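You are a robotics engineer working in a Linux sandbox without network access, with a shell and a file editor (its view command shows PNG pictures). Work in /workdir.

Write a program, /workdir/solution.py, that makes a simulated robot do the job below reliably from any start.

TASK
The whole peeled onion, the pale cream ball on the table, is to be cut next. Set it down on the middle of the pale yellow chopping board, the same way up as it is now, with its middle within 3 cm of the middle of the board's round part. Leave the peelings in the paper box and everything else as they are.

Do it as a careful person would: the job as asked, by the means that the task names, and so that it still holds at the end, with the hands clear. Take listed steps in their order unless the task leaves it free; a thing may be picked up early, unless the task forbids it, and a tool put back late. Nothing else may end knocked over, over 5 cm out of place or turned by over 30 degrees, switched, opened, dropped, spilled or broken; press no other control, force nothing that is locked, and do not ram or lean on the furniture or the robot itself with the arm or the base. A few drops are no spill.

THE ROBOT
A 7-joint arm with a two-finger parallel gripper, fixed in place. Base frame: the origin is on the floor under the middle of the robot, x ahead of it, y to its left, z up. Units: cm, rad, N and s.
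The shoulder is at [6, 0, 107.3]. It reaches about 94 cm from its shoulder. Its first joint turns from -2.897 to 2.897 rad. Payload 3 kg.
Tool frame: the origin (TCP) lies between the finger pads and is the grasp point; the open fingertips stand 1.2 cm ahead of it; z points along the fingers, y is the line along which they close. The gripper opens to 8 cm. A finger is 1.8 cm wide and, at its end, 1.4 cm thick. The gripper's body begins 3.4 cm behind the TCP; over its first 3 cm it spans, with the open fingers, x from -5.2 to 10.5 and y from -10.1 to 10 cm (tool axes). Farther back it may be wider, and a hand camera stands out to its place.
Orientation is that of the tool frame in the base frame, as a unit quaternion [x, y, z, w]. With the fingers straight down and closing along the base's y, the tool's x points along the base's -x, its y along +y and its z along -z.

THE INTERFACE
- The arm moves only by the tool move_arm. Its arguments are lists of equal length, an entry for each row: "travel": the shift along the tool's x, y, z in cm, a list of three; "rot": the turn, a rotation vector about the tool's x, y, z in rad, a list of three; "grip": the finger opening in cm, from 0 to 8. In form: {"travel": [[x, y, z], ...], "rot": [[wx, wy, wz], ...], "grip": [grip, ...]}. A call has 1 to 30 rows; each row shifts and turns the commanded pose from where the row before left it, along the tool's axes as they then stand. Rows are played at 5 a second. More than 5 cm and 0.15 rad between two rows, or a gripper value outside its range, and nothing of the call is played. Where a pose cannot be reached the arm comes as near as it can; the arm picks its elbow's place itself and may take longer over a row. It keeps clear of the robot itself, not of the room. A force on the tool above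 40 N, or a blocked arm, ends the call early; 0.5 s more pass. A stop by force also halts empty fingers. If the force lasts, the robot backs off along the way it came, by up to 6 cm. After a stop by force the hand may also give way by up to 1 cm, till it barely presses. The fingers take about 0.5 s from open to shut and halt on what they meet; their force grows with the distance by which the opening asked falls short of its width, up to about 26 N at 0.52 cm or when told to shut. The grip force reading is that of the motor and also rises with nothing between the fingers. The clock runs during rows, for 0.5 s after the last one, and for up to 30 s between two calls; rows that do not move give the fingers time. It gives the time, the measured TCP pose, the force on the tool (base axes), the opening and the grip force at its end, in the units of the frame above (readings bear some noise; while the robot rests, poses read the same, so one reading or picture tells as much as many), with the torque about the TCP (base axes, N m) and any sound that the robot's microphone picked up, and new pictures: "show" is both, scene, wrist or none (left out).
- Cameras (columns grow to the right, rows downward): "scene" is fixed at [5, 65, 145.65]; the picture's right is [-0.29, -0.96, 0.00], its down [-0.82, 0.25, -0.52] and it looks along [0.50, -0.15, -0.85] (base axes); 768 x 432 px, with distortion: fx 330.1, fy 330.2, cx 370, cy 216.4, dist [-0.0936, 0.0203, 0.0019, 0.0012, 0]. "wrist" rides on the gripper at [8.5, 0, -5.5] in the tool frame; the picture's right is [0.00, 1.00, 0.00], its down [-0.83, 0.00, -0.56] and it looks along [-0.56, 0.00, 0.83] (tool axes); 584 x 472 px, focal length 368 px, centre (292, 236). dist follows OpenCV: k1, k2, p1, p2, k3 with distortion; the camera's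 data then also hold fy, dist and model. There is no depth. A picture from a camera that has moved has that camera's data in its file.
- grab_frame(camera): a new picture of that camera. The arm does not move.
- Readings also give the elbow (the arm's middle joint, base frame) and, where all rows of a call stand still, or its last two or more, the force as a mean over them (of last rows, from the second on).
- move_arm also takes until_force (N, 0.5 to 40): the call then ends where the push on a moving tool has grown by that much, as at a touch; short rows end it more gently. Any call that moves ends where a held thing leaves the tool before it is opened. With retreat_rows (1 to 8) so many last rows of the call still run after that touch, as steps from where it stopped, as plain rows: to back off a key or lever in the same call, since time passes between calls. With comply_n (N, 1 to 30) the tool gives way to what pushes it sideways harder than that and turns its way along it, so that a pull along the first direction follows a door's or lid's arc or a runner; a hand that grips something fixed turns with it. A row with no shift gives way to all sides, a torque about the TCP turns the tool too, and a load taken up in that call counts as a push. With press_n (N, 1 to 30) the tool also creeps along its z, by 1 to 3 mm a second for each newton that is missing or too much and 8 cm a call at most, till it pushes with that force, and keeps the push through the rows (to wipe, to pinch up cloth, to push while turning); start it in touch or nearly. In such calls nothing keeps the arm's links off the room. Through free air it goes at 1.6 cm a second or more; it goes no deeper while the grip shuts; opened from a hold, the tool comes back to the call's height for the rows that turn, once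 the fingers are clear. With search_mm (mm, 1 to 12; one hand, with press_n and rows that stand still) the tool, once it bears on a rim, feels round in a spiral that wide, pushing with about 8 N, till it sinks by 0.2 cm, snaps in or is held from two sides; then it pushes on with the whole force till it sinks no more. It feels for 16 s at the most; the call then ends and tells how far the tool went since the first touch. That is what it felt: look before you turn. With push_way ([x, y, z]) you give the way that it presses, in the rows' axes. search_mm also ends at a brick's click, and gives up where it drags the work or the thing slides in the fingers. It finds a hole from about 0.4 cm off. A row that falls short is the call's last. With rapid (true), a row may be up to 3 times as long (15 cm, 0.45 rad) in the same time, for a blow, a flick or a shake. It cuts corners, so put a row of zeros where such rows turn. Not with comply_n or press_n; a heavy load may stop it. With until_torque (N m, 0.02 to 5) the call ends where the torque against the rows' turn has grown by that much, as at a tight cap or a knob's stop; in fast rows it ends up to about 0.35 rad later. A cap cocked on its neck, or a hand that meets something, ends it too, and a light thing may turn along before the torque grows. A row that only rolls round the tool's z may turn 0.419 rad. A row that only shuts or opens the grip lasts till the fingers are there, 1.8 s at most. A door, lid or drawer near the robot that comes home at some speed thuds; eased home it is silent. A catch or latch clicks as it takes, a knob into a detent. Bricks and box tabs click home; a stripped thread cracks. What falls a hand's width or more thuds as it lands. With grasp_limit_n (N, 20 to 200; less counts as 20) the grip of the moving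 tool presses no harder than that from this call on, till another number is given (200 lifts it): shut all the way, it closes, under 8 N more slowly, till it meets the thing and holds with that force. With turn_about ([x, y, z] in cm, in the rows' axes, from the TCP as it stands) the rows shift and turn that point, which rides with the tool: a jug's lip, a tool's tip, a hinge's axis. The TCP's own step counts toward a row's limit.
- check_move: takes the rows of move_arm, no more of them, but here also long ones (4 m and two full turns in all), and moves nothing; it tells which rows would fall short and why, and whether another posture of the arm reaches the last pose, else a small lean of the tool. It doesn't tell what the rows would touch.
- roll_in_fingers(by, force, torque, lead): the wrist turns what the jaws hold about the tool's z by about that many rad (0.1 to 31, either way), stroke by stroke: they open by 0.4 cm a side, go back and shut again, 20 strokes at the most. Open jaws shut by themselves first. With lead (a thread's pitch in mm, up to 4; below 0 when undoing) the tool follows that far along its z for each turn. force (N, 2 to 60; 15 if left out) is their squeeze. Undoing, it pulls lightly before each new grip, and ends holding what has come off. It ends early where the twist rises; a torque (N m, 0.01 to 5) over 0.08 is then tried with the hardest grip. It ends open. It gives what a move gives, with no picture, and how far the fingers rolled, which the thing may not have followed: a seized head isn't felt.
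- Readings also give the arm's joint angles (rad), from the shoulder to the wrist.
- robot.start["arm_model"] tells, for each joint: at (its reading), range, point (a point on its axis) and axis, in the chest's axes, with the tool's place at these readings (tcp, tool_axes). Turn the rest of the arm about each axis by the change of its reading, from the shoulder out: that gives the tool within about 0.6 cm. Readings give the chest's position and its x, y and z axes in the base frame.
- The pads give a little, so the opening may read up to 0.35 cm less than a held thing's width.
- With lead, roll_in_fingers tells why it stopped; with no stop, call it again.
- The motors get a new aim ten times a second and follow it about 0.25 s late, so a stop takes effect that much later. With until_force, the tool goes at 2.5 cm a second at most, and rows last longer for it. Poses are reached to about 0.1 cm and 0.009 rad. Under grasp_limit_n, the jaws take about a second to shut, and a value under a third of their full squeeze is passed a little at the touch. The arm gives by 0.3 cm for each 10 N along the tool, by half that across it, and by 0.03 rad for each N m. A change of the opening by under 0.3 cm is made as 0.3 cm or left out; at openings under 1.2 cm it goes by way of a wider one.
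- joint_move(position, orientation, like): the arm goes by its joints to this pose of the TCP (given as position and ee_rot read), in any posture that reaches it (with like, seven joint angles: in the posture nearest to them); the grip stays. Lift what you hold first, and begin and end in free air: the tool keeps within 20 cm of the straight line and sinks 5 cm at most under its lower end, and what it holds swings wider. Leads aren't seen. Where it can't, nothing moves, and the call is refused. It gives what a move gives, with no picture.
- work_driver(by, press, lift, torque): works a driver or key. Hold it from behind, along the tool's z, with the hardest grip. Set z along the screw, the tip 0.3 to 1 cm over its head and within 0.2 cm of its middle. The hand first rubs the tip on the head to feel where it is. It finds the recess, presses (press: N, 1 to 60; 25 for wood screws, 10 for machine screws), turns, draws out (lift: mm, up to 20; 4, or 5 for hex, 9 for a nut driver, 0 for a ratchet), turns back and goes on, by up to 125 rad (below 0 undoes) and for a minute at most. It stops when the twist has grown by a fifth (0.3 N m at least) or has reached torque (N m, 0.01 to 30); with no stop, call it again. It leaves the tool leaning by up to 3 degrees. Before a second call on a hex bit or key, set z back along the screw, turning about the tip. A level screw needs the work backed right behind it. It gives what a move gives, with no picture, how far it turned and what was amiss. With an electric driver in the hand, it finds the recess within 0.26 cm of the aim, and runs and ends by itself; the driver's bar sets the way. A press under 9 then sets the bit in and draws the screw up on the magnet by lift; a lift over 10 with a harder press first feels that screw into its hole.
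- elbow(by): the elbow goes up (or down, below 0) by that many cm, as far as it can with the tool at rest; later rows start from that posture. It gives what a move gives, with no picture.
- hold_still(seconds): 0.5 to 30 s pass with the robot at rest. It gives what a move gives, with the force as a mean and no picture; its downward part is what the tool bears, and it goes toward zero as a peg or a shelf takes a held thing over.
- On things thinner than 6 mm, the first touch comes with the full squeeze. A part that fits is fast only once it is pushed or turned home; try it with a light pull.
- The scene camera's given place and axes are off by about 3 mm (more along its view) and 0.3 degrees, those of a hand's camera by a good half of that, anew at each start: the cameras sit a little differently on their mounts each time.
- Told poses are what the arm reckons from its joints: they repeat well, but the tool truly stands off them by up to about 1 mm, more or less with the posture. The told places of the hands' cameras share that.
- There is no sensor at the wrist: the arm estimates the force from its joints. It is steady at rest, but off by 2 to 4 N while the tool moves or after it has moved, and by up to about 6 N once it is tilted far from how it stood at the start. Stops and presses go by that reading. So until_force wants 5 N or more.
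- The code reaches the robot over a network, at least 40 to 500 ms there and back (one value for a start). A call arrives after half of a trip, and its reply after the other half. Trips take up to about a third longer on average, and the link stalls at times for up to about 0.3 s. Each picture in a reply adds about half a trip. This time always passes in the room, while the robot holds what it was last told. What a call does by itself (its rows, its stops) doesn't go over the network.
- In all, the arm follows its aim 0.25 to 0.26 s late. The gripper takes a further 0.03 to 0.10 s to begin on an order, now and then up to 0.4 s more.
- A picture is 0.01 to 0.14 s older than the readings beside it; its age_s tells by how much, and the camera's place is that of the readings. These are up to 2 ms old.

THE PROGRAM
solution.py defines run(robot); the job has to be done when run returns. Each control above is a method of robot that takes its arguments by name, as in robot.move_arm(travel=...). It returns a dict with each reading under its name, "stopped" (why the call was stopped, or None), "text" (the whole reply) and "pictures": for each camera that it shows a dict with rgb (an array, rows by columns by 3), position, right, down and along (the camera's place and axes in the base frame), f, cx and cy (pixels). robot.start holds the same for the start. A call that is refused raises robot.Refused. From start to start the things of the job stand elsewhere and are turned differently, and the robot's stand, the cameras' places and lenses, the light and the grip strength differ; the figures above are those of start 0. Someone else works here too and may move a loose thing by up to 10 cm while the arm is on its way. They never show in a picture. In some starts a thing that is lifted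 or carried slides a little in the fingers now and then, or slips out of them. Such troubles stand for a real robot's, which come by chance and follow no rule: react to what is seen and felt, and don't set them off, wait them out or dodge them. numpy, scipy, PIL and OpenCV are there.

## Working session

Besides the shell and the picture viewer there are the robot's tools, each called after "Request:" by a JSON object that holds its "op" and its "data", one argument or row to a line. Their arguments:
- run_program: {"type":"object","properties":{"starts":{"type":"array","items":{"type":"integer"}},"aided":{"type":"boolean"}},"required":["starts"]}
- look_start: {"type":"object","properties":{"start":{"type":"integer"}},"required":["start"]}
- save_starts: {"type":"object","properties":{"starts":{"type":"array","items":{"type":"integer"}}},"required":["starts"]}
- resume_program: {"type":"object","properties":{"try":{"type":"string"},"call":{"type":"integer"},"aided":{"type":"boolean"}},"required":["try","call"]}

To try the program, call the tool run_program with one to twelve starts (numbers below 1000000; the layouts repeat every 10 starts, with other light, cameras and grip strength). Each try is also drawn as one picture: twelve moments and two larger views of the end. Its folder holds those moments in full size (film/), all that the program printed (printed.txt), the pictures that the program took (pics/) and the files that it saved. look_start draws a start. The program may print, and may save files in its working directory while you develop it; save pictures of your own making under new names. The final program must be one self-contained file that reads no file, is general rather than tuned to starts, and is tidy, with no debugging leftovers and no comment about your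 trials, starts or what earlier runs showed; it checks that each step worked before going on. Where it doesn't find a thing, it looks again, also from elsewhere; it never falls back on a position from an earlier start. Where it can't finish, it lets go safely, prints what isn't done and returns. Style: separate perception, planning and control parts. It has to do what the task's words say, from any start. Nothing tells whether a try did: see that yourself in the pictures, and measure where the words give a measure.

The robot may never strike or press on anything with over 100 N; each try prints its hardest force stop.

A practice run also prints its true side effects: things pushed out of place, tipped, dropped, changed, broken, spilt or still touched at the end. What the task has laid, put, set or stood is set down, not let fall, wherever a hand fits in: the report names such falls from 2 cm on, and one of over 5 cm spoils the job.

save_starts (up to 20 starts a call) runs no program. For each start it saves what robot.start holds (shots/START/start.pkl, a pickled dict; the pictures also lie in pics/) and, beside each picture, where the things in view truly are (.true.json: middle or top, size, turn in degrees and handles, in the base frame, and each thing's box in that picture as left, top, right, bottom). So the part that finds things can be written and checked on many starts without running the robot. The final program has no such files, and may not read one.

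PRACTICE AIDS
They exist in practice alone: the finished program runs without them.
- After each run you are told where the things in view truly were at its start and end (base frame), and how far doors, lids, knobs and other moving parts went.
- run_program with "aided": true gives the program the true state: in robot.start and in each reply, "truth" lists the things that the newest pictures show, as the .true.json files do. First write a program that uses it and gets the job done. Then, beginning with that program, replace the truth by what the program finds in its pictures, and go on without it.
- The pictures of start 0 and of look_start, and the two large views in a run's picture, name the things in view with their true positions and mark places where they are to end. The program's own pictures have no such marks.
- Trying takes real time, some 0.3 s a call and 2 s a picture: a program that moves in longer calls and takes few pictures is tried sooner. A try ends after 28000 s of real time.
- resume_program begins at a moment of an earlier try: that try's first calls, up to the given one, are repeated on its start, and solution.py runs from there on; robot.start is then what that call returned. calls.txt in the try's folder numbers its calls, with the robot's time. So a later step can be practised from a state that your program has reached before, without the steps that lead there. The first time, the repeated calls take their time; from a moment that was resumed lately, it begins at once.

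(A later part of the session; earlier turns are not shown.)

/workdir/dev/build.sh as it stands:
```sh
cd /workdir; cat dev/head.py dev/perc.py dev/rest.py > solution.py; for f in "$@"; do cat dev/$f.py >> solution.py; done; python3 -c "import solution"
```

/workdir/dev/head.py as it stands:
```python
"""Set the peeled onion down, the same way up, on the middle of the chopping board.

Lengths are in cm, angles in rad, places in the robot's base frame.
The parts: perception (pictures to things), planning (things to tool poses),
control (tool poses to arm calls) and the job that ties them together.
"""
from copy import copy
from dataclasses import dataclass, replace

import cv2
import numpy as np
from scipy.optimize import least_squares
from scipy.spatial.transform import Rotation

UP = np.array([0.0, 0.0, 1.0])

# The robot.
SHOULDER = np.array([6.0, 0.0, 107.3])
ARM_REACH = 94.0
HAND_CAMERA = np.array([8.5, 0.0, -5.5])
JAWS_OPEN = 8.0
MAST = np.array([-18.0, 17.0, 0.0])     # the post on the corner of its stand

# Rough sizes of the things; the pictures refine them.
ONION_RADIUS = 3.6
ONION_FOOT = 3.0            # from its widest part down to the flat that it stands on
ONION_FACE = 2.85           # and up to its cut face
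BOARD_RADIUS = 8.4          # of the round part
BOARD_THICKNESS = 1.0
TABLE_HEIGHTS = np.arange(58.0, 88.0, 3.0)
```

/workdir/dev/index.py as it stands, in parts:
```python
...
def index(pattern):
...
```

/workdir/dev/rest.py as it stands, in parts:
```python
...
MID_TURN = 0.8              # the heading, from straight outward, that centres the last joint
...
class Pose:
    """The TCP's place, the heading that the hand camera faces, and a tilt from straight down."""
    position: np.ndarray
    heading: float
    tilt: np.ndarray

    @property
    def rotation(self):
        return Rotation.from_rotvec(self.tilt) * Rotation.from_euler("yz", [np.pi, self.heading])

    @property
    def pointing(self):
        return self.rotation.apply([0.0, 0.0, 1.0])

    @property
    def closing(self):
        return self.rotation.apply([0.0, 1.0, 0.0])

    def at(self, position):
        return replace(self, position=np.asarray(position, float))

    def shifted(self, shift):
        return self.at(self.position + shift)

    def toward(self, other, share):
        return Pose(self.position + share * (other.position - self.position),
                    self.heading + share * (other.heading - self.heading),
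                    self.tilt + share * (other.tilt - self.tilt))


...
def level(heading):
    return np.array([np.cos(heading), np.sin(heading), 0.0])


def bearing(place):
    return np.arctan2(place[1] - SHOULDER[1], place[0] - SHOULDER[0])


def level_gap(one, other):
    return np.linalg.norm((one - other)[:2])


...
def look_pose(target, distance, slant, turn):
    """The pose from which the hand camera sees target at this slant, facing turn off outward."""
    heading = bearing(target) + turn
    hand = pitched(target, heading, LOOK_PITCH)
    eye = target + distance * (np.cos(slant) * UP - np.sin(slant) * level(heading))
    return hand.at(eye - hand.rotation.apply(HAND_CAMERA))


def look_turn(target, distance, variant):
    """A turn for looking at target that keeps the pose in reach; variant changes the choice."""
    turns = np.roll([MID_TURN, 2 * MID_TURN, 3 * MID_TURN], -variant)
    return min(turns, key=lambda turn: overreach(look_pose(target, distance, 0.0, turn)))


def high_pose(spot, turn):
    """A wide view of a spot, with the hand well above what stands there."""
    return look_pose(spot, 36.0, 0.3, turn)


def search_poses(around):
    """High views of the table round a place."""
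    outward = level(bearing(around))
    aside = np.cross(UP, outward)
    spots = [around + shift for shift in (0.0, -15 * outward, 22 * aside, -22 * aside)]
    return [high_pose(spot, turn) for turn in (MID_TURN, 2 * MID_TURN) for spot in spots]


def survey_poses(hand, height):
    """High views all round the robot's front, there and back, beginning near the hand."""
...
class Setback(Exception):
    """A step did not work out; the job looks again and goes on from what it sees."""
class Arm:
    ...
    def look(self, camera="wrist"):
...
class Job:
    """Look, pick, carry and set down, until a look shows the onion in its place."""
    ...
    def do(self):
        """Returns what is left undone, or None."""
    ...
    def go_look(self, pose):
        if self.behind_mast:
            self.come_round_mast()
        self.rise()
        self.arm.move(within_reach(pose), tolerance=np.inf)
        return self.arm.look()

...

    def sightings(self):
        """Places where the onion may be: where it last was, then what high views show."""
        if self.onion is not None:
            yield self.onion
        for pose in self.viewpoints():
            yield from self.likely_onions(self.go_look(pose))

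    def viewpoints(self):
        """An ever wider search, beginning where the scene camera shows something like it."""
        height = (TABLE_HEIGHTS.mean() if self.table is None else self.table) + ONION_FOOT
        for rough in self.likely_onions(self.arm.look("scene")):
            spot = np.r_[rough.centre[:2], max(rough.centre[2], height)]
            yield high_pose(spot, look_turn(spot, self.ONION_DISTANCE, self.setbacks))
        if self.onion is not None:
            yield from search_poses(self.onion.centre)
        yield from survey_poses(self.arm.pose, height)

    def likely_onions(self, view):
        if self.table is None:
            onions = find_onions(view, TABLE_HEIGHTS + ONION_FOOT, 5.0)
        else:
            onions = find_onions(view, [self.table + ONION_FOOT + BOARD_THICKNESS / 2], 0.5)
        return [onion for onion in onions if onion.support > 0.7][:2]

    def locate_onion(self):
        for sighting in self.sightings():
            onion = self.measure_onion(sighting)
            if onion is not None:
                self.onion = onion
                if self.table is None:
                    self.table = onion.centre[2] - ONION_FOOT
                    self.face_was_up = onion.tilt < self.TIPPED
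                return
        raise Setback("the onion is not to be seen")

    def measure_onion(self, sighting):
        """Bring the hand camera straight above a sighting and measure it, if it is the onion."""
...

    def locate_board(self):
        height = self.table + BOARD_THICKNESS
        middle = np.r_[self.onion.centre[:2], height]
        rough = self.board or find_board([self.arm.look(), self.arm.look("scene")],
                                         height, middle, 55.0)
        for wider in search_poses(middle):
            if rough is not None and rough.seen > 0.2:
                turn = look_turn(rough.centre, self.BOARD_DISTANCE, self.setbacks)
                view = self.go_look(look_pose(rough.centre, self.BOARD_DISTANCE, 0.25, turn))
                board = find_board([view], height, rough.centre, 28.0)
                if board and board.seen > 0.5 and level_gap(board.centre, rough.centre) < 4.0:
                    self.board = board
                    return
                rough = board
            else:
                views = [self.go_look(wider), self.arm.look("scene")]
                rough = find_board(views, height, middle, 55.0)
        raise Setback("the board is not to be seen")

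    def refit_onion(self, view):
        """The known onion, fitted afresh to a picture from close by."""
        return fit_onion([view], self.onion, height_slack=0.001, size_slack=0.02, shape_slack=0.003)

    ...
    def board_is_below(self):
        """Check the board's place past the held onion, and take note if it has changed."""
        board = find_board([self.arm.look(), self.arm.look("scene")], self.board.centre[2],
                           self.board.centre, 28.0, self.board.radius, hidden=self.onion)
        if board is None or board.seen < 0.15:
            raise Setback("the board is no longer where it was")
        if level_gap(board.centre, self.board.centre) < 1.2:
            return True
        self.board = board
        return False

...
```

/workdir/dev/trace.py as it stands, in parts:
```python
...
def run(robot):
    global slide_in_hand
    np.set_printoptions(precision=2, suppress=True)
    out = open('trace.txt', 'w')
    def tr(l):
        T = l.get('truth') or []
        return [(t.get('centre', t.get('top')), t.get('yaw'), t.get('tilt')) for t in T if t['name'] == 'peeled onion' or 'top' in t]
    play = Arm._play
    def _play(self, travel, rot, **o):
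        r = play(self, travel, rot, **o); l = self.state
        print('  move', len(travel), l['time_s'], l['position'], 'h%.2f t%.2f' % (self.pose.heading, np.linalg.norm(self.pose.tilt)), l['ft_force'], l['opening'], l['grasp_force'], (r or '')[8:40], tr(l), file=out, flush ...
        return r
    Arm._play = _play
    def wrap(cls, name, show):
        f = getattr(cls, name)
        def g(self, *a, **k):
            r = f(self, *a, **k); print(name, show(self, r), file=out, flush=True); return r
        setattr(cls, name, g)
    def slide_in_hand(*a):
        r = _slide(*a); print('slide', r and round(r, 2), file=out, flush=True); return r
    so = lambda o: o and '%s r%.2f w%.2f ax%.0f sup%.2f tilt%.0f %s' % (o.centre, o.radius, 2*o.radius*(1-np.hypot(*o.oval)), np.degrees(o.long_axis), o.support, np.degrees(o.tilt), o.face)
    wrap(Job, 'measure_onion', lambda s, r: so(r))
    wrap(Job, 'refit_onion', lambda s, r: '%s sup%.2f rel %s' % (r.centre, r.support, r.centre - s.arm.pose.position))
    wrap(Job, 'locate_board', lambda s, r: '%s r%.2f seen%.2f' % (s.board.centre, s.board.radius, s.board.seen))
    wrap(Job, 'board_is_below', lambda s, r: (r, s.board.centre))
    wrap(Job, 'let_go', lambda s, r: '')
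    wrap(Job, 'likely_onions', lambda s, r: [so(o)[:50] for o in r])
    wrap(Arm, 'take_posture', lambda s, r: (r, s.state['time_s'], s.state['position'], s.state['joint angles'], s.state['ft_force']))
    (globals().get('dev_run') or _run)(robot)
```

```bash
cd /workdir; python - <<'E'
p='/workdir/dev/rest.py'; s=open(p).read()
def sub(old,new):
    global s
    assert s.count(old)==1,old
    s=s.replace(old,new)
sub('''    spots = [around + shift for shift in (0.0, -15 * outward, 22 * aside, -22 * aside)]
    return [high_pose(spot, turn) for turn in (MID_TURN, 2 * MID_TURN) for spot in spots]
''','''    shifts = [0.0, 15 * outward, 20 * aside, -10 * outward, -20 * aside]
    return [high_pose(around + shift, MID_TURN) for shift in shifts]
''')
a=s.index('    def viewpoints(self):'); b=s.index('    def likely_onions')
s=s[:a]+'''    @property
    def search_height(self):
        return (TABLE_HEIGHTS.mean() if self.table is None else self.table) + ONION_FOOT

    def hinted_poses(self):
        """High views of the places where the scene camera shows something like the onion."""
        for rough in self.likely_onions(self.arm.look("scene")):
            spot = np.r_[rough.centre[:2], max(rough.centre[2], self.search_height)]
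            yield high_pose(spot, look_turn(spot, self.ONION_DISTANCE, self.setbacks))

    def wider_poses(self):
        """High views round the onion's last place, then of all that the arm reaches."""
        if self.onion is not None:
            yield from search_poses(self.onion.centre)
        yield from survey_poses(self.arm.pose, self.search_height)

'''+s[b:]
sub('for pose in self.viewpoints():','for pose in chain(self.hinted_poses(), self.wider_poses()):')
sub('''    def sightings(self):''','''    def onion_sightings(self):''')
sub('for sighting in self.sightings():','for sighting in self.onion_sightings():')
a=s.index('    def locate_board(self):'); b=s.index('    def refit_onion')
s=s[:a]+'''    def board_sightings(self):
        """Places where the board may be: where it last was, then what ever wider views show."""
        yield self.board
        for view in chain([self.arm.look()], map(self.go_look, self.wider_poses())):
            yield find_board(view, np.r_[view.origin[:2], self.table + BOARD_THICKNESS], 42.0)

    def locate_board(self):
        """Follow up each sighting until a view from above shows the board in its middle."""
        for rough in self.board_sightings():
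            for _ in range(3):
                if rough is None or rough.seen < 0.2:
                    break
                turn = look_turn(rough.centre, self.BOARD_DISTANCE, self.setbacks)
                view = self.go_look(look_pose(rough.centre, self.BOARD_DISTANCE, 0.25, turn))
                board = find_board(view, rough.centre, 15.0)
                if board and board.seen > 0.5 and level_gap(board.centre, rough.centre) < 4.0:
                    self.board = board
                    return
                rough = board
        raise Setback("the board is not to be seen")

'''+s[b:]
sub('''        board = find_board([self.arm.look(), self.arm.look("scene")], self.board.centre[2],
                           self.board.centre, 28.0, self.board.radius, hidden=self.onion)
''','''        board = find_board(self.arm.look(), self.board.centre, 11.0, self.board.radius, self.onion)
''')
sub('board.seen < 0.15:','board.seen < 0.1:')
sub('''        if level_gap(board.centre, self.board.centre) < 1.2:''','''        if level_gap(board.centre, self.board.centre) < 2.5:''')
open(p,'w').write(s)
p='/workdir/dev/head.py'; s=open(p).read()
sub('from dataclasses import dataclass, replace\n','from dataclasses import dataclass, replace\nfrom itertools import chain\n')
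open(p,'w').write(s)
p='/workdir/dev/trace.py'; s=open(p).read()
sub('''    wrap(Job, 'let_go', lambda s, r: '')
''','''    wrap(Job, 'let_go', lambda s, r: '')
    global find_board
    _fb = find_board
    def find_board(*a):
        r = _fb(*a); print('find_board', a[2], r and '%s r%.2f seen%.2f' % (r.centre, r.radius, r.seen), file=out, flush=True); return r
''')
open(p,'w').write(s)
E
sh dev/build.sh trace
```

```text
(no output)
```

Request:
{"op": "run_program", "data": {
  "starts": [533,323,455,319,300,2010],
  "aided": true
}}

```text
start 533: the program ran to its end; ended at 67 s after 43 calls; force stops 0; side effects: none; picture: runs/025_start533/film.png
truly, at the start (base frame, cm): peeled onion middle [5.6, 52.7, 74.9], turned -51.0 degrees; bamboo chopping board top [12.9, 73.5, 73.0], turned -135.0 degrees; bamboo chopping board middle [12.9, 72.1, 72.5], turned -109.0 degrees; onion skin middle [21.7, 89.6, 75.1], turned -139.0 degrees
truly, at the end (base frame, cm): peeled onion middle [13.7, 73.2, 75.9], turned -51.0 degrees; bamboo chopping board top [12.9, 73.5, 73.0], turned -135.0 degrees; bamboo chopping board middle [12.9, 72.1, 72.5], turned -109.0 degrees; carrot peeling middle [17.1, 87.4, 74.3], turned -134.0 degrees; carrot peeling middle [18.3, 87.5, 74.6], turned -131.0 degrees; onion skin middle [21.7, 89.6, 75.1], turned -139.0 degrees; onion skin middle [19.2, 89.4, 74.4], turned -135.0 degrees; outer onion layer middle [16.3, 90.8, 75.1], turned -135.0 degrees; onion skin middle [14.7, 91.9, 73.7], turned -135.0 degrees; folded paper box middle [20.2, 92.9, 74.0], turned -146.0 degrees; onion end middle [25.5, 93.3, 72.6], turned -115.0 degrees; curry plate middle [-9.9, 82.7, 74.2], turned -135.0 degrees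; spoon middle [3.5, 99.0, 72.9], turned -130.0 degrees; block of curry roux middle [46.6, 90.7, 73.3], turned -135.0 degrees; small black dish middle [39.9, 99.4, 73.0], turned -135.0 degrees; block of curry roux middle [48.9, 88.4, 73.3], turned -135.0 degrees
truly, parts that move: upper handle of the garlic press turns from 0 (shut) to 125 (open) degrees: -0 at the start, -0 to -0 on the way, -0 at the end; dial turns from 0 (shut) to 355 (open) degrees: 0 at the start, 0 to 0 on the way, 0 at the end
The onion stands 0.7 cm from the board's middle.
Done.

start 323: the program ran to its end; ended at 53 s after 41 calls; force stops 0; side effects: none; picture: runs/025_start323/film.png
truly, at the start (base frame, cm): peeled onion middle [5.6, 52.7, 74.9], turned -52.0 degrees; bamboo chopping board top [12.9, 73.5, 73.0], turned -135.0 degrees; bamboo chopping board middle [12.9, 72.1, 72.5], turned -109.0 degrees
truly, at the end (base frame, cm): peeled onion middle [13.1, 73.0, 75.9], turned -51.0 degrees; bamboo chopping board top [12.9, 73.5, 73.0], turned -135.0 degrees; bamboo chopping board middle [12.9, 72.1, 72.5], turned -109.0 degrees; carrot peeling middle [17.1, 87.4, 74.3], turned -134.0 degrees; carrot peeling middle [18.3, 87.5, 74.6], turned -131.0 degrees; onion skin middle [21.8, 89.6, 75.1], turned -139.0 degrees; onion skin middle [19.2, 89.4, 74.4], turned -135.0 degrees; outer onion layer middle [16.3, 90.8, 75.1], turned -135.0 degrees; onion skin middle [14.7, 91.9, 73.7], turned -135.0 degrees; folded paper box middle [20.2, 92.9, 74.0], turned -146.0 degrees; onion end middle [25.5, 93.3, 72.6], turned -115.0 degrees; curry plate middle [-9.9, 82.7, 74.2], turned -135.0 degrees; spoon middle [3.5, 99.0, 72.9], turned -130.0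 degrees; block of curry roux middle [46.6, 90.7, 73.3], turned -135.0 degrees; small black dish middle [40.0, 99.3, 73.0], turned -135.0 degrees; block of curry roux middle [49.0, 88.4, 73.3], turned -135.0 degrees
truly, parts that move: upper handle of the garlic press turns from 0 (shut) to 125 (open) degrees: -0 at the start, -0 to -0 on the way, -0 at the end; dial turns from 0 (shut) to 355 (open) degrees: 0 at the start, 0 to 0 on the way, 0 at the end
The onion stands 0.2 cm from the board's middle.
Done.

start 455: the program ran to its end; ended at 79 s after 56 calls; force stops 0; side effects: none; picture: runs/025_start455/film.png
truly, at the start (base frame, cm): peeled onion middle [19.3, 45.2, 74.9], turned -95.0 degrees; bamboo chopping board top [16.4, 70.0, 73.0], turned -135.0 degrees; curry plate middle [-6.4, 79.2, 74.2], turned -135.0 degrees
truly, at the end (base frame, cm): peeled onion middle [17.2, 69.7, 75.9], turned -98.0 degrees; bamboo chopping board middle [16.4, 68.5, 72.5], turned -109.0 degrees; carrot peeling middle [20.7, 83.8, 74.3], turned -134.0 degrees; carrot peeling middle [21.8, 84.0, 74.6], turned -131.0 degrees; onion skin middle [25.3, 86.1, 75.1], turned -139.0 degrees; onion skin middle [22.8, 85.8, 74.4], turned -135.0 degrees; outer onion layer middle [19.8, 87.3, 75.1], turned -135.0 degrees; onion skin middle [18.3, 88.3, 73.7], turned -135.0 degrees; folded paper box middle [23.8, 89.4, 74.0], turned -146.0 degrees; onion end middle [29.0, 89.7, 72.6], turned -115.0 degrees; curry plate middle [-6.4, 79.2, 74.2], turned -135.0 degrees; onion end middle [26.1, 94.2, 73.2], turned 65.0 degrees; spoon middle [7.1, 95.5, 72.9], turned -130.0 degrees; garlic skin middle [34.2, 98.5, 72.6], turned -55.0 degrees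; garlic clove in its skin middle [35.2, 99.2, 72.7], turned -55.0 degrees; small black dish middle [43.5, 95.8, 73.0], turned -135.0 degrees
Setback: the onion is no longer where it was.
The onion stands 0.2 cm from the board's middle.
Done.

start 319: the program ran to its end; ended at 58 s after 43 calls; force stops 0; side effects: none; picture: runs/025_start319/film.png
truly, at the start (base frame, cm): peeled onion middle [31.0, 61.2, 74.9], turned 94.0 degrees; bamboo chopping board top [20.0, 80.6, 73.0], turned -135.0 degrees
truly, at the end (base frame, cm): peeled onion middle [20.1, 80.1, 75.9], turned 93.0 degrees; bamboo chopping board middle [20.0, 79.2, 72.5], turned -109.0 degrees; carrot peeling middle [24.2, 94.5, 74.3], turned -134.0 degrees; carrot peeling middle [25.3, 94.6, 74.6], turned -131.0 degrees; onion skin middle [28.8, 96.7, 75.1], turned -139.0 degrees; onion skin middle [26.3, 96.4, 74.4], turned -135.0 degrees; outer onion layer middle [23.4, 97.9, 75.1], turned -135.0 degrees; onion skin middle [21.8, 98.9, 73.7], turned -135.0 degrees; folded paper box middle [27.3, 100.0, 74.0], turned -146.0 degrees; curry plate middle [-2.8, 89.8, 74.2], turned -135.0 degrees; onion end middle [29.7, 104.8, 73.2], turned 65.0 degrees; spoon middle [10.6, 106.1, 72.9], turned -130.0 degrees; upper handle of the garlic press middle [25.9, 120.0, 75.2], turned to -0.0 degrees (shut 0.0, open 125.0)
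truly, parts that move: upper handle of the garlic press turns from 0 (shut) to 125 (open) degrees: -0 at the start, -0 to -0 on the way, -0 at the end
The onion stands 0.1 cm from the board's middle.
Done.

start 300: the program ran to its end; ended at 63 s after 52 calls; force stops 0; side effects: none; picture: runs/025_start300/film.png
truly, at the start (base frame, cm): peeled onion middle [37.9, 55.2, 74.9], turned 151.0 degrees; bamboo chopping board top [23.5, 70.0, 73.0], turned -135.0 degrees
truly, at the end (base frame, cm): peeled onion middle [23.8, 69.6, 75.9], turned 159.0 degrees; bamboo chopping board middle [23.5, 68.5, 72.5], turned -109.0 degrees; carrot peeling middle [27.7, 83.9, 74.3], turned -134.0 degrees; carrot peeling middle [28.9, 84.0, 74.6], turned -131.0 degrees; onion skin middle [32.3, 86.1, 75.1], turned -139.0 degrees; onion skin middle [29.8, 85.8, 74.4], turned -135.0 degrees; outer onion layer middle [26.9, 87.3, 75.1], turned -135.0 degrees; onion skin middle [25.3, 88.3, 73.7], turned -135.0 degrees; folded paper box middle [30.8, 89.4, 74.0], turned -146.0 degrees; onion end middle [36.1, 89.7, 72.6], turned -115.0 degrees; curry plate middle [0.7, 79.2, 74.2], turned -135.0 degrees; spoon middle [14.1, 95.5, 72.9], turned -130.0 degrees
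Setback: the onion is no longer where it was.
The onion stands 0.2 cm from the board's middle.
Done.

start 2010: the program ran to its end; ended at 67 s after 41 calls; force stops 0; side effects: none; picture: runs/025_start2010/film.png
truly, at the start (base frame, cm): peeled onion middle [37.9, 55.1, 74.9], turned 151.0 degrees; bamboo chopping board top [23.5, 70.0, 73.0], turned -135.0 degrees; bamboo chopping board middle [23.5, 68.5, 72.5], turned -109.0 degrees; curry plate middle [0.7, 79.2, 74.2], turned -135.0 degrees
truly, at the end (base frame, cm): peeled onion middle [23.5, 69.7, 75.9], turned 151.0 degrees; bamboo chopping board middle [23.5, 68.5, 72.5], turned -109.0 degrees; carrot peeling middle [27.7, 83.8, 74.3], turned -134.0 degrees; carrot peeling middle [28.9, 84.0, 74.6], turned -131.0 degrees; onion skin middle [32.4, 86.1, 75.1], turned -139.0 degrees; onion skin middle [29.8, 85.8, 74.4], turned -135.0 degrees; outer onion layer middle [26.9, 87.3, 75.1], turned -135.0 degrees; onion skin middle [25.4, 88.3, 73.7], turned -135.0 degrees; folded paper box middle [30.8, 89.4, 74.0], turned -146.0 degrees; onion end middle [36.1, 89.7, 72.6], turned -115.0 degrees; curry plate middle [0.7, 79.2, 74.2], turned -135.0 degrees; spoon middle [14.1, 95.5, 72.9], turned -130.0 degrees
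The onion stands 0.4 cm from the board's middle.
Done.
```

```bash
cd /workdir; for r in $(ls -d runs/025_*); do echo $r; grep -E "^(likely|find_board)" $r/trace.txt | cut -c1-70; done
```

```text
runs/025_start2010
likely_onions ['[37.82 55.21 75.1 ] r3.60 w7.02 ax-2 sup1.00 tilt0']
likely_onions ['[37.87 54.69 76.46] r3.59 w6.92 ax-25 sup1.00 tilt']
find_board 42.0 [24.9  68.54 73.39] r7.40 seen0.39
find_board 15.0 [23.71 69.6  73.39] r8.65 seen0.97
find_board 11.0 [23.27 69.16 73.39] r8.65 seen0.33
find_board 15.0 [23.77 69.41 73.39] r8.65 seen0.80
runs/025_start300
likely_onions ['[37.86 55.18 75.63] r3.56 w6.94 ax-85 sup0.72 tilt']
likely_onions ['[37.84 54.91 75.97] r3.59 w6.88 ax-23 sup1.00 tilt', '
find_board 42.0 [24.8  69.03 72.93] r7.90 seen0.38
find_board 15.0 [23.61 69.59 72.93] r8.65 seen0.98
find_board 15.0 [23.67 69.65 72.93] r8.65 seen0.98
find_board 11.0 [23.48 69.46 72.93] r8.65 seen0.48
find_board 15.0 [23.73 69.46 72.93] r8.65 seen0.82
runs/025_start319
likely_onions ['[30.77 60.72 74.91] r3.61 w7.03 ax-68 sup1.00 tilt']
likely_onions ['[31.21 60.81 76.28] r3.60 w6.84 ax-72 sup1.00 tilt']
find_board 42.0 [20.7  78.19 73.1 ] r6.90 seen0.14
find_board 42.0 [20.33 79.99 73.1 ] r8.65 seen0.98
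find_board 15.0 [20.14 80.05 73.1 ] r8.65 seen0.97
find_board 11.0 [20.2  80.36 73.1 ] r8.65 seen0.29
find_board 15.0 [20.2  80.11 73.1 ] r8.65 seen0.80
runs/025_start323
likely_onions ['[ 3.44 59.03 71.68] r3.62 w6.73 ax10 sup0.96 tilt0']
likely_onions ['[ 5.41 52.72 75.43] r3.59 w7.03 ax-38 sup1.00 tilt']
find_board 42.0 [12.58 71.98 72.87] r7.90 seen0.30
find_board 15.0 [12.89 73.04 72.87] r8.65 seen0.98
find_board 11.0 [12.95 73.1  72.87] r8.65 seen0.38
find_board 15.0 [12.95 73.1  72.87] r8.65 seen0.83
runs/025_start455
likely_onions ['[19.73 45.27 76.16] r3.60 w6.94 ax90 sup1.00 tilt0']
likely_onions ['[19.52 44.65 75.76] r3.59 w7.08 ax-88 sup1.00 tilt']
find_board 42.0 [15.91 67.16 73.27] r6.90 seen0.42
find_board 15.0 [17.22 69.47 73.27] r8.65 seen0.98
find_board 15.0 [17.28 69.53 73.27] r8.65 seen0.98
find_board 11.0 [17.09 68.34 73.27] r8.65 seen0.38
find_board 15.0 [17.34 69.59 73.27] r8.65 seen0.82
runs/025_start533
likely_onions []
likely_onions ['[ 5.64 52.69 75.14] r3.60 w7.18 ax22 sup0.89 tilt0']
find_board 42.0 [12.35 71.07 73.  ] r7.15 seen0.72
find_board 15.0 [13.41 73.38 73.  ] r8.65 seen0.99
find_board 11.0 [13.47 73.19 73.  ] r8.65 seen0.28
find_board 15.0 [13.22 73.19 73.  ] r8.65 seen0.74
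```

```bash
cd /workdir; grep likely runs/025_start300/trace.txt | cut -c1-200; cat > dev/sweep.py <<'E'

def dev_run(robot):
    job = Job(robot)
    T = [t for t in robot.start['truth'] if t['name'] == 'peeled onion'][0]['centre']
    for pose in survey_poses(job.arm.pose, job.search_height):
        for s in job.likely_onions(job.go_look(pose)):
            if level_gap(s.centre, np.array(T)) > 6:
                m = job.measure_onion(s)
                print('false', s.centre.round(), round(s.support, 2), '->', m and m.centre.round())
        short = np.linalg.norm(job.arm.pose.position - pose.position)
        if short > 1: print('short', pose.position.round(), round(short))
    rng = np.random.default_rng(int(abs(robot.start['position'][0]) * 100))
    locate = job.locate_board; done = []
    def shifted():
        locate()
        if not done:
            done.append(1)
            a = bearing(job.board.centre) + np.pi + rng.uniform(-1.2, 1.2)
            job.board = replace(job.board, centre=job.board.centre + rng.uniform(5, 9) * level(a))
            print('pretend board', job.board.centre.round(1))
    job.locate_board = shifted
    print('undone', job.do())
E
sh dev/build.sh trace sweep
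```

```text
likely_onions ['[37.86 55.18 75.63] r3.56 w6.94 ax-85 sup0.72 tilt']
likely_onions ['[37.84 54.91 75.97] r3.59 w6.88 ax-23 sup1.00 tilt', '[32.79 57.34 91.26] r3.59 w6.47 ax25 sup0.71 tilt0']
```

Request:
{"op": "run_program", "data": {
  "starts": [300,343,348,354],
  "aided": true
}}

```text
start 300: the program ran to its end; ended at 136 s after 90 calls; force stops 0; side effects: none; picture: runs/026_start300/film.png
truly, at the start (base frame, cm): peeled onion middle [37.9, 55.2, 74.9], turned 151.0 degrees; bamboo chopping board top [23.5, 70.0, 73.0], turned -135.0 degrees
truly, at the end (base frame, cm): peeled onion middle [23.7, 69.8, 75.9], turned 149.0 degrees; bamboo chopping board middle [23.5, 68.5, 72.5], turned -109.0 degrees; carrot peeling middle [27.7, 83.9, 74.3], turned -134.0 degrees; carrot peeling middle [28.9, 84.0, 74.6], turned -131.0 degrees; onion skin middle [32.3, 86.1, 75.1], turned -139.0 degrees; onion skin middle [29.8, 85.8, 74.4], turned -135.0 degrees; outer onion layer middle [26.9, 87.3, 75.1], turned -135.0 degrees; onion skin middle [25.3, 88.3, 73.7], turned -135.0 degrees; folded paper box middle [30.8, 89.4, 74.0], turned -146.0 degrees; onion end middle [36.1, 89.7, 72.6], turned -115.0 degrees; curry plate middle [0.7, 79.2, 74.2], turned -135.0 degrees; spoon middle [14.1, 95.5, 72.9], turned -130.0 degrees
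pretend board [27.9 66.1 73. ]
Setback: the onion is no longer where it was.
The onion stands 0.4 cm from the board's middle.
undone None

start 343: the program ran to its end; ended at 184 s after 107 calls; force stops 0; side effects: none; picture: runs/026_start343/film.png
truly, at the start (base frame, cm): peeled onion middle [5.6, 52.7, 74.9], turned -51.0 degrees; bamboo chopping board top [12.9, 73.5, 73.0], turned -135.0 degrees
truly, at the end (base frame, cm): peeled onion middle [13.3, 73.4, 75.9], turned -53.0 degrees; bamboo chopping board middle [12.9, 72.1, 72.5], turned -109.0 degrees; carrot peeling middle [17.1, 87.4, 74.3], turned -134.0 degrees; carrot peeling middle [18.3, 87.5, 74.6], turned -131.0 degrees; onion skin middle [21.7, 89.6, 75.1], turned -139.0 degrees; onion skin middle [19.2, 89.4, 74.4], turned -135.0 degrees; outer onion layer middle [16.3, 90.8, 75.1], turned -135.0 degrees; onion skin middle [14.7, 91.9, 73.7], turned -135.0 degrees; folded paper box middle [20.2, 92.9, 74.0], turned -146.0 degrees; onion end middle [25.5, 93.3, 72.6], turned -115.0 degrees; curry plate middle [-9.9, 82.7, 74.2], turned -135.0 degrees; onion end middle [22.6, 97.7, 73.2], turned 65.0 degrees; spoon middle [3.5, 99.0, 72.9], turned -130.0 degrees; dial middle [27.9, 111.4, 76.8], turned to 0.0 degrees (shut 0.0, open 355.0); upper handle of the garlic press middle [18.8, 112.9, 75.2], turned to -0.0 degrees (shut 0.0, open 125.0)
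truly, parts that move: dial turns from 0 (shut) to 355 (open) degrees: 0 at the start, 0 to 0 on the way, 0 at the end; upper handle of the garlic press turns from 0 (shut) to 125 (open) degrees: -0 at the start, -0 to -0 on the way, -0 at the end
false [24. 66. 92.] 0.74 -> None
short [ 26.  61. 101.] 13
false [20. 58. 91.] 0.71 -> None
short [ 22.  49. 101.] 37
pretend board [10.5 68.3 73.2]
Setback: the onion is no longer where it was.
The onion stands 0.2 cm from the board's middle.
undone None

start 348: the program ran to its end; ended at 159 s after 84 calls; force stops 0; side effects: none; picture: runs/026_start348/film.png
truly, at the start (base frame, cm): peeled onion middle [31.0, 48.6, 74.9], turned 53.0 degrees; bamboo chopping board top [20.0, 66.5, 73.0], turned -135.0 degrees
truly, at the end (base frame, cm): peeled onion middle [20.2, 65.8, 75.9], turned 53.0 degrees; bamboo chopping board top [20.0, 66.5, 73.0], turned -135.0 degrees; bamboo chopping board middle [19.9, 65.0, 72.5], turned -109.0 degrees; carrot peeling middle [24.2, 80.3, 74.3], turned -134.0 degrees; carrot peeling middle [25.3, 80.5, 74.6], turned -131.0 degrees; onion skin middle [26.3, 82.3, 74.4], turned -135.0 degrees; onion skin middle [28.8, 82.6, 75.1], turned -139.0 degrees; outer onion layer middle [23.4, 83.7, 75.1], turned -135.0 degrees; onion skin middle [21.8, 84.8, 73.7], turned -135.0 degrees; folded paper box middle [27.3, 85.9, 74.0], turned -146.0 degrees; onion end middle [32.6, 86.2, 72.6], turned -115.0 degrees; curry plate middle [-2.8, 75.7, 74.2], turned -135.0 degrees; onion end middle [29.7, 90.7, 73.2], turned 65.0 degrees; spoon middle [10.6, 91.9, 72.9], turned -130.0 degrees; garlic skin middle [46.5, 85.0, 72.6], turned -125.0 degrees; garlic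 clove in its skin middle [47.5, 84.3, 72.7], turned -125.0 degrees
pretend board [21.9 60.  72.8]
The onion stands 0.3 cm from the board's middle.
undone None

start 354: the program ran to its end; ended at 172 s after 92 calls; force stops 0; side effects: none; picture: runs/026_start354/film.png
truly, at the start (base frame, cm): peeled onion middle [26.9, 49.0, 74.9], turned -160.0 degrees; bamboo chopping board top [20.0, 73.5, 73.0], turned -135.0 degrees
truly, at the end (base frame, cm): peeled onion middle [20.2, 73.2, 75.9], turned -164.0 degrees; bamboo chopping board middle [20.0, 72.1, 72.5], turned -109.0 degrees; carrot peeling middle [24.2, 87.4, 74.3], turned -134.0 degrees; carrot peeling middle [25.3, 87.5, 74.6], turned -131.0 degrees; onion skin middle [28.8, 89.6, 75.1], turned -139.0 degrees; onion skin middle [26.3, 89.4, 74.4], turned -135.0 degrees; outer onion layer middle [23.4, 90.8, 75.1], turned -135.0 degrees; onion skin middle [21.8, 91.9, 73.7], turned -135.0 degrees; folded paper box middle [27.3, 92.9, 74.0], turned -146.0 degrees; onion end middle [32.6, 93.3, 72.6], turned -115.0 degrees; curry plate middle [-2.8, 82.7, 74.2], turned -135.0 degrees; onion end middle [29.7, 97.7, 73.2], turned 65.0 degrees; spoon middle [10.6, 99.0, 72.9], turned -130.0 degrees; garlic skin middle [46.5, 92.1, 72.6], turned -125.0 degrees; garlic skin middle [37.7, 102.0, 72.6], turned -55.0 degrees; block of curry roux middle [53.7, 90.7, 73.3], turned -135.0 degrees
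pretend board [19.3 66.7 72.8]
Setback: the onion is no longer where it was.
The onion stands 0.3 cm from the board's middle.
undone None
```

```bash
cd /workdir; for r in $(ls -d runs/026_*); do echo $r; grep -E "^(find_board 11|board_is)" $r/trace.txt | cut -c1-70; done
```

```text
runs/026_start300
find_board 11.0 [23.33 69.49 73.01] r8.65 seen0.43
board_is_below (True, array([23.77, 69.68, 73.01]))
runs/026_start343
find_board 11.0 [13.14 72.96 73.24] r8.65 seen0.36
board_is_below (True, array([12.83, 73.4 , 73.24]))
runs/026_start348
find_board 11.0 [20.45 65.6  72.82] r8.65 seen0.22
board_is_below (False, array([20.45, 65.6 , 72.82]))
find_board 11.0 [20.26 65.91 72.82] r8.65 seen0.34
board_is_below (True, array([20.45, 65.6 , 72.82]))
runs/026_start354
find_board 11.0 [20.24 72.92 72.81] r8.65 seen0.49
board_is_below (True, array([20.43, 73.11, 72.81]))
```

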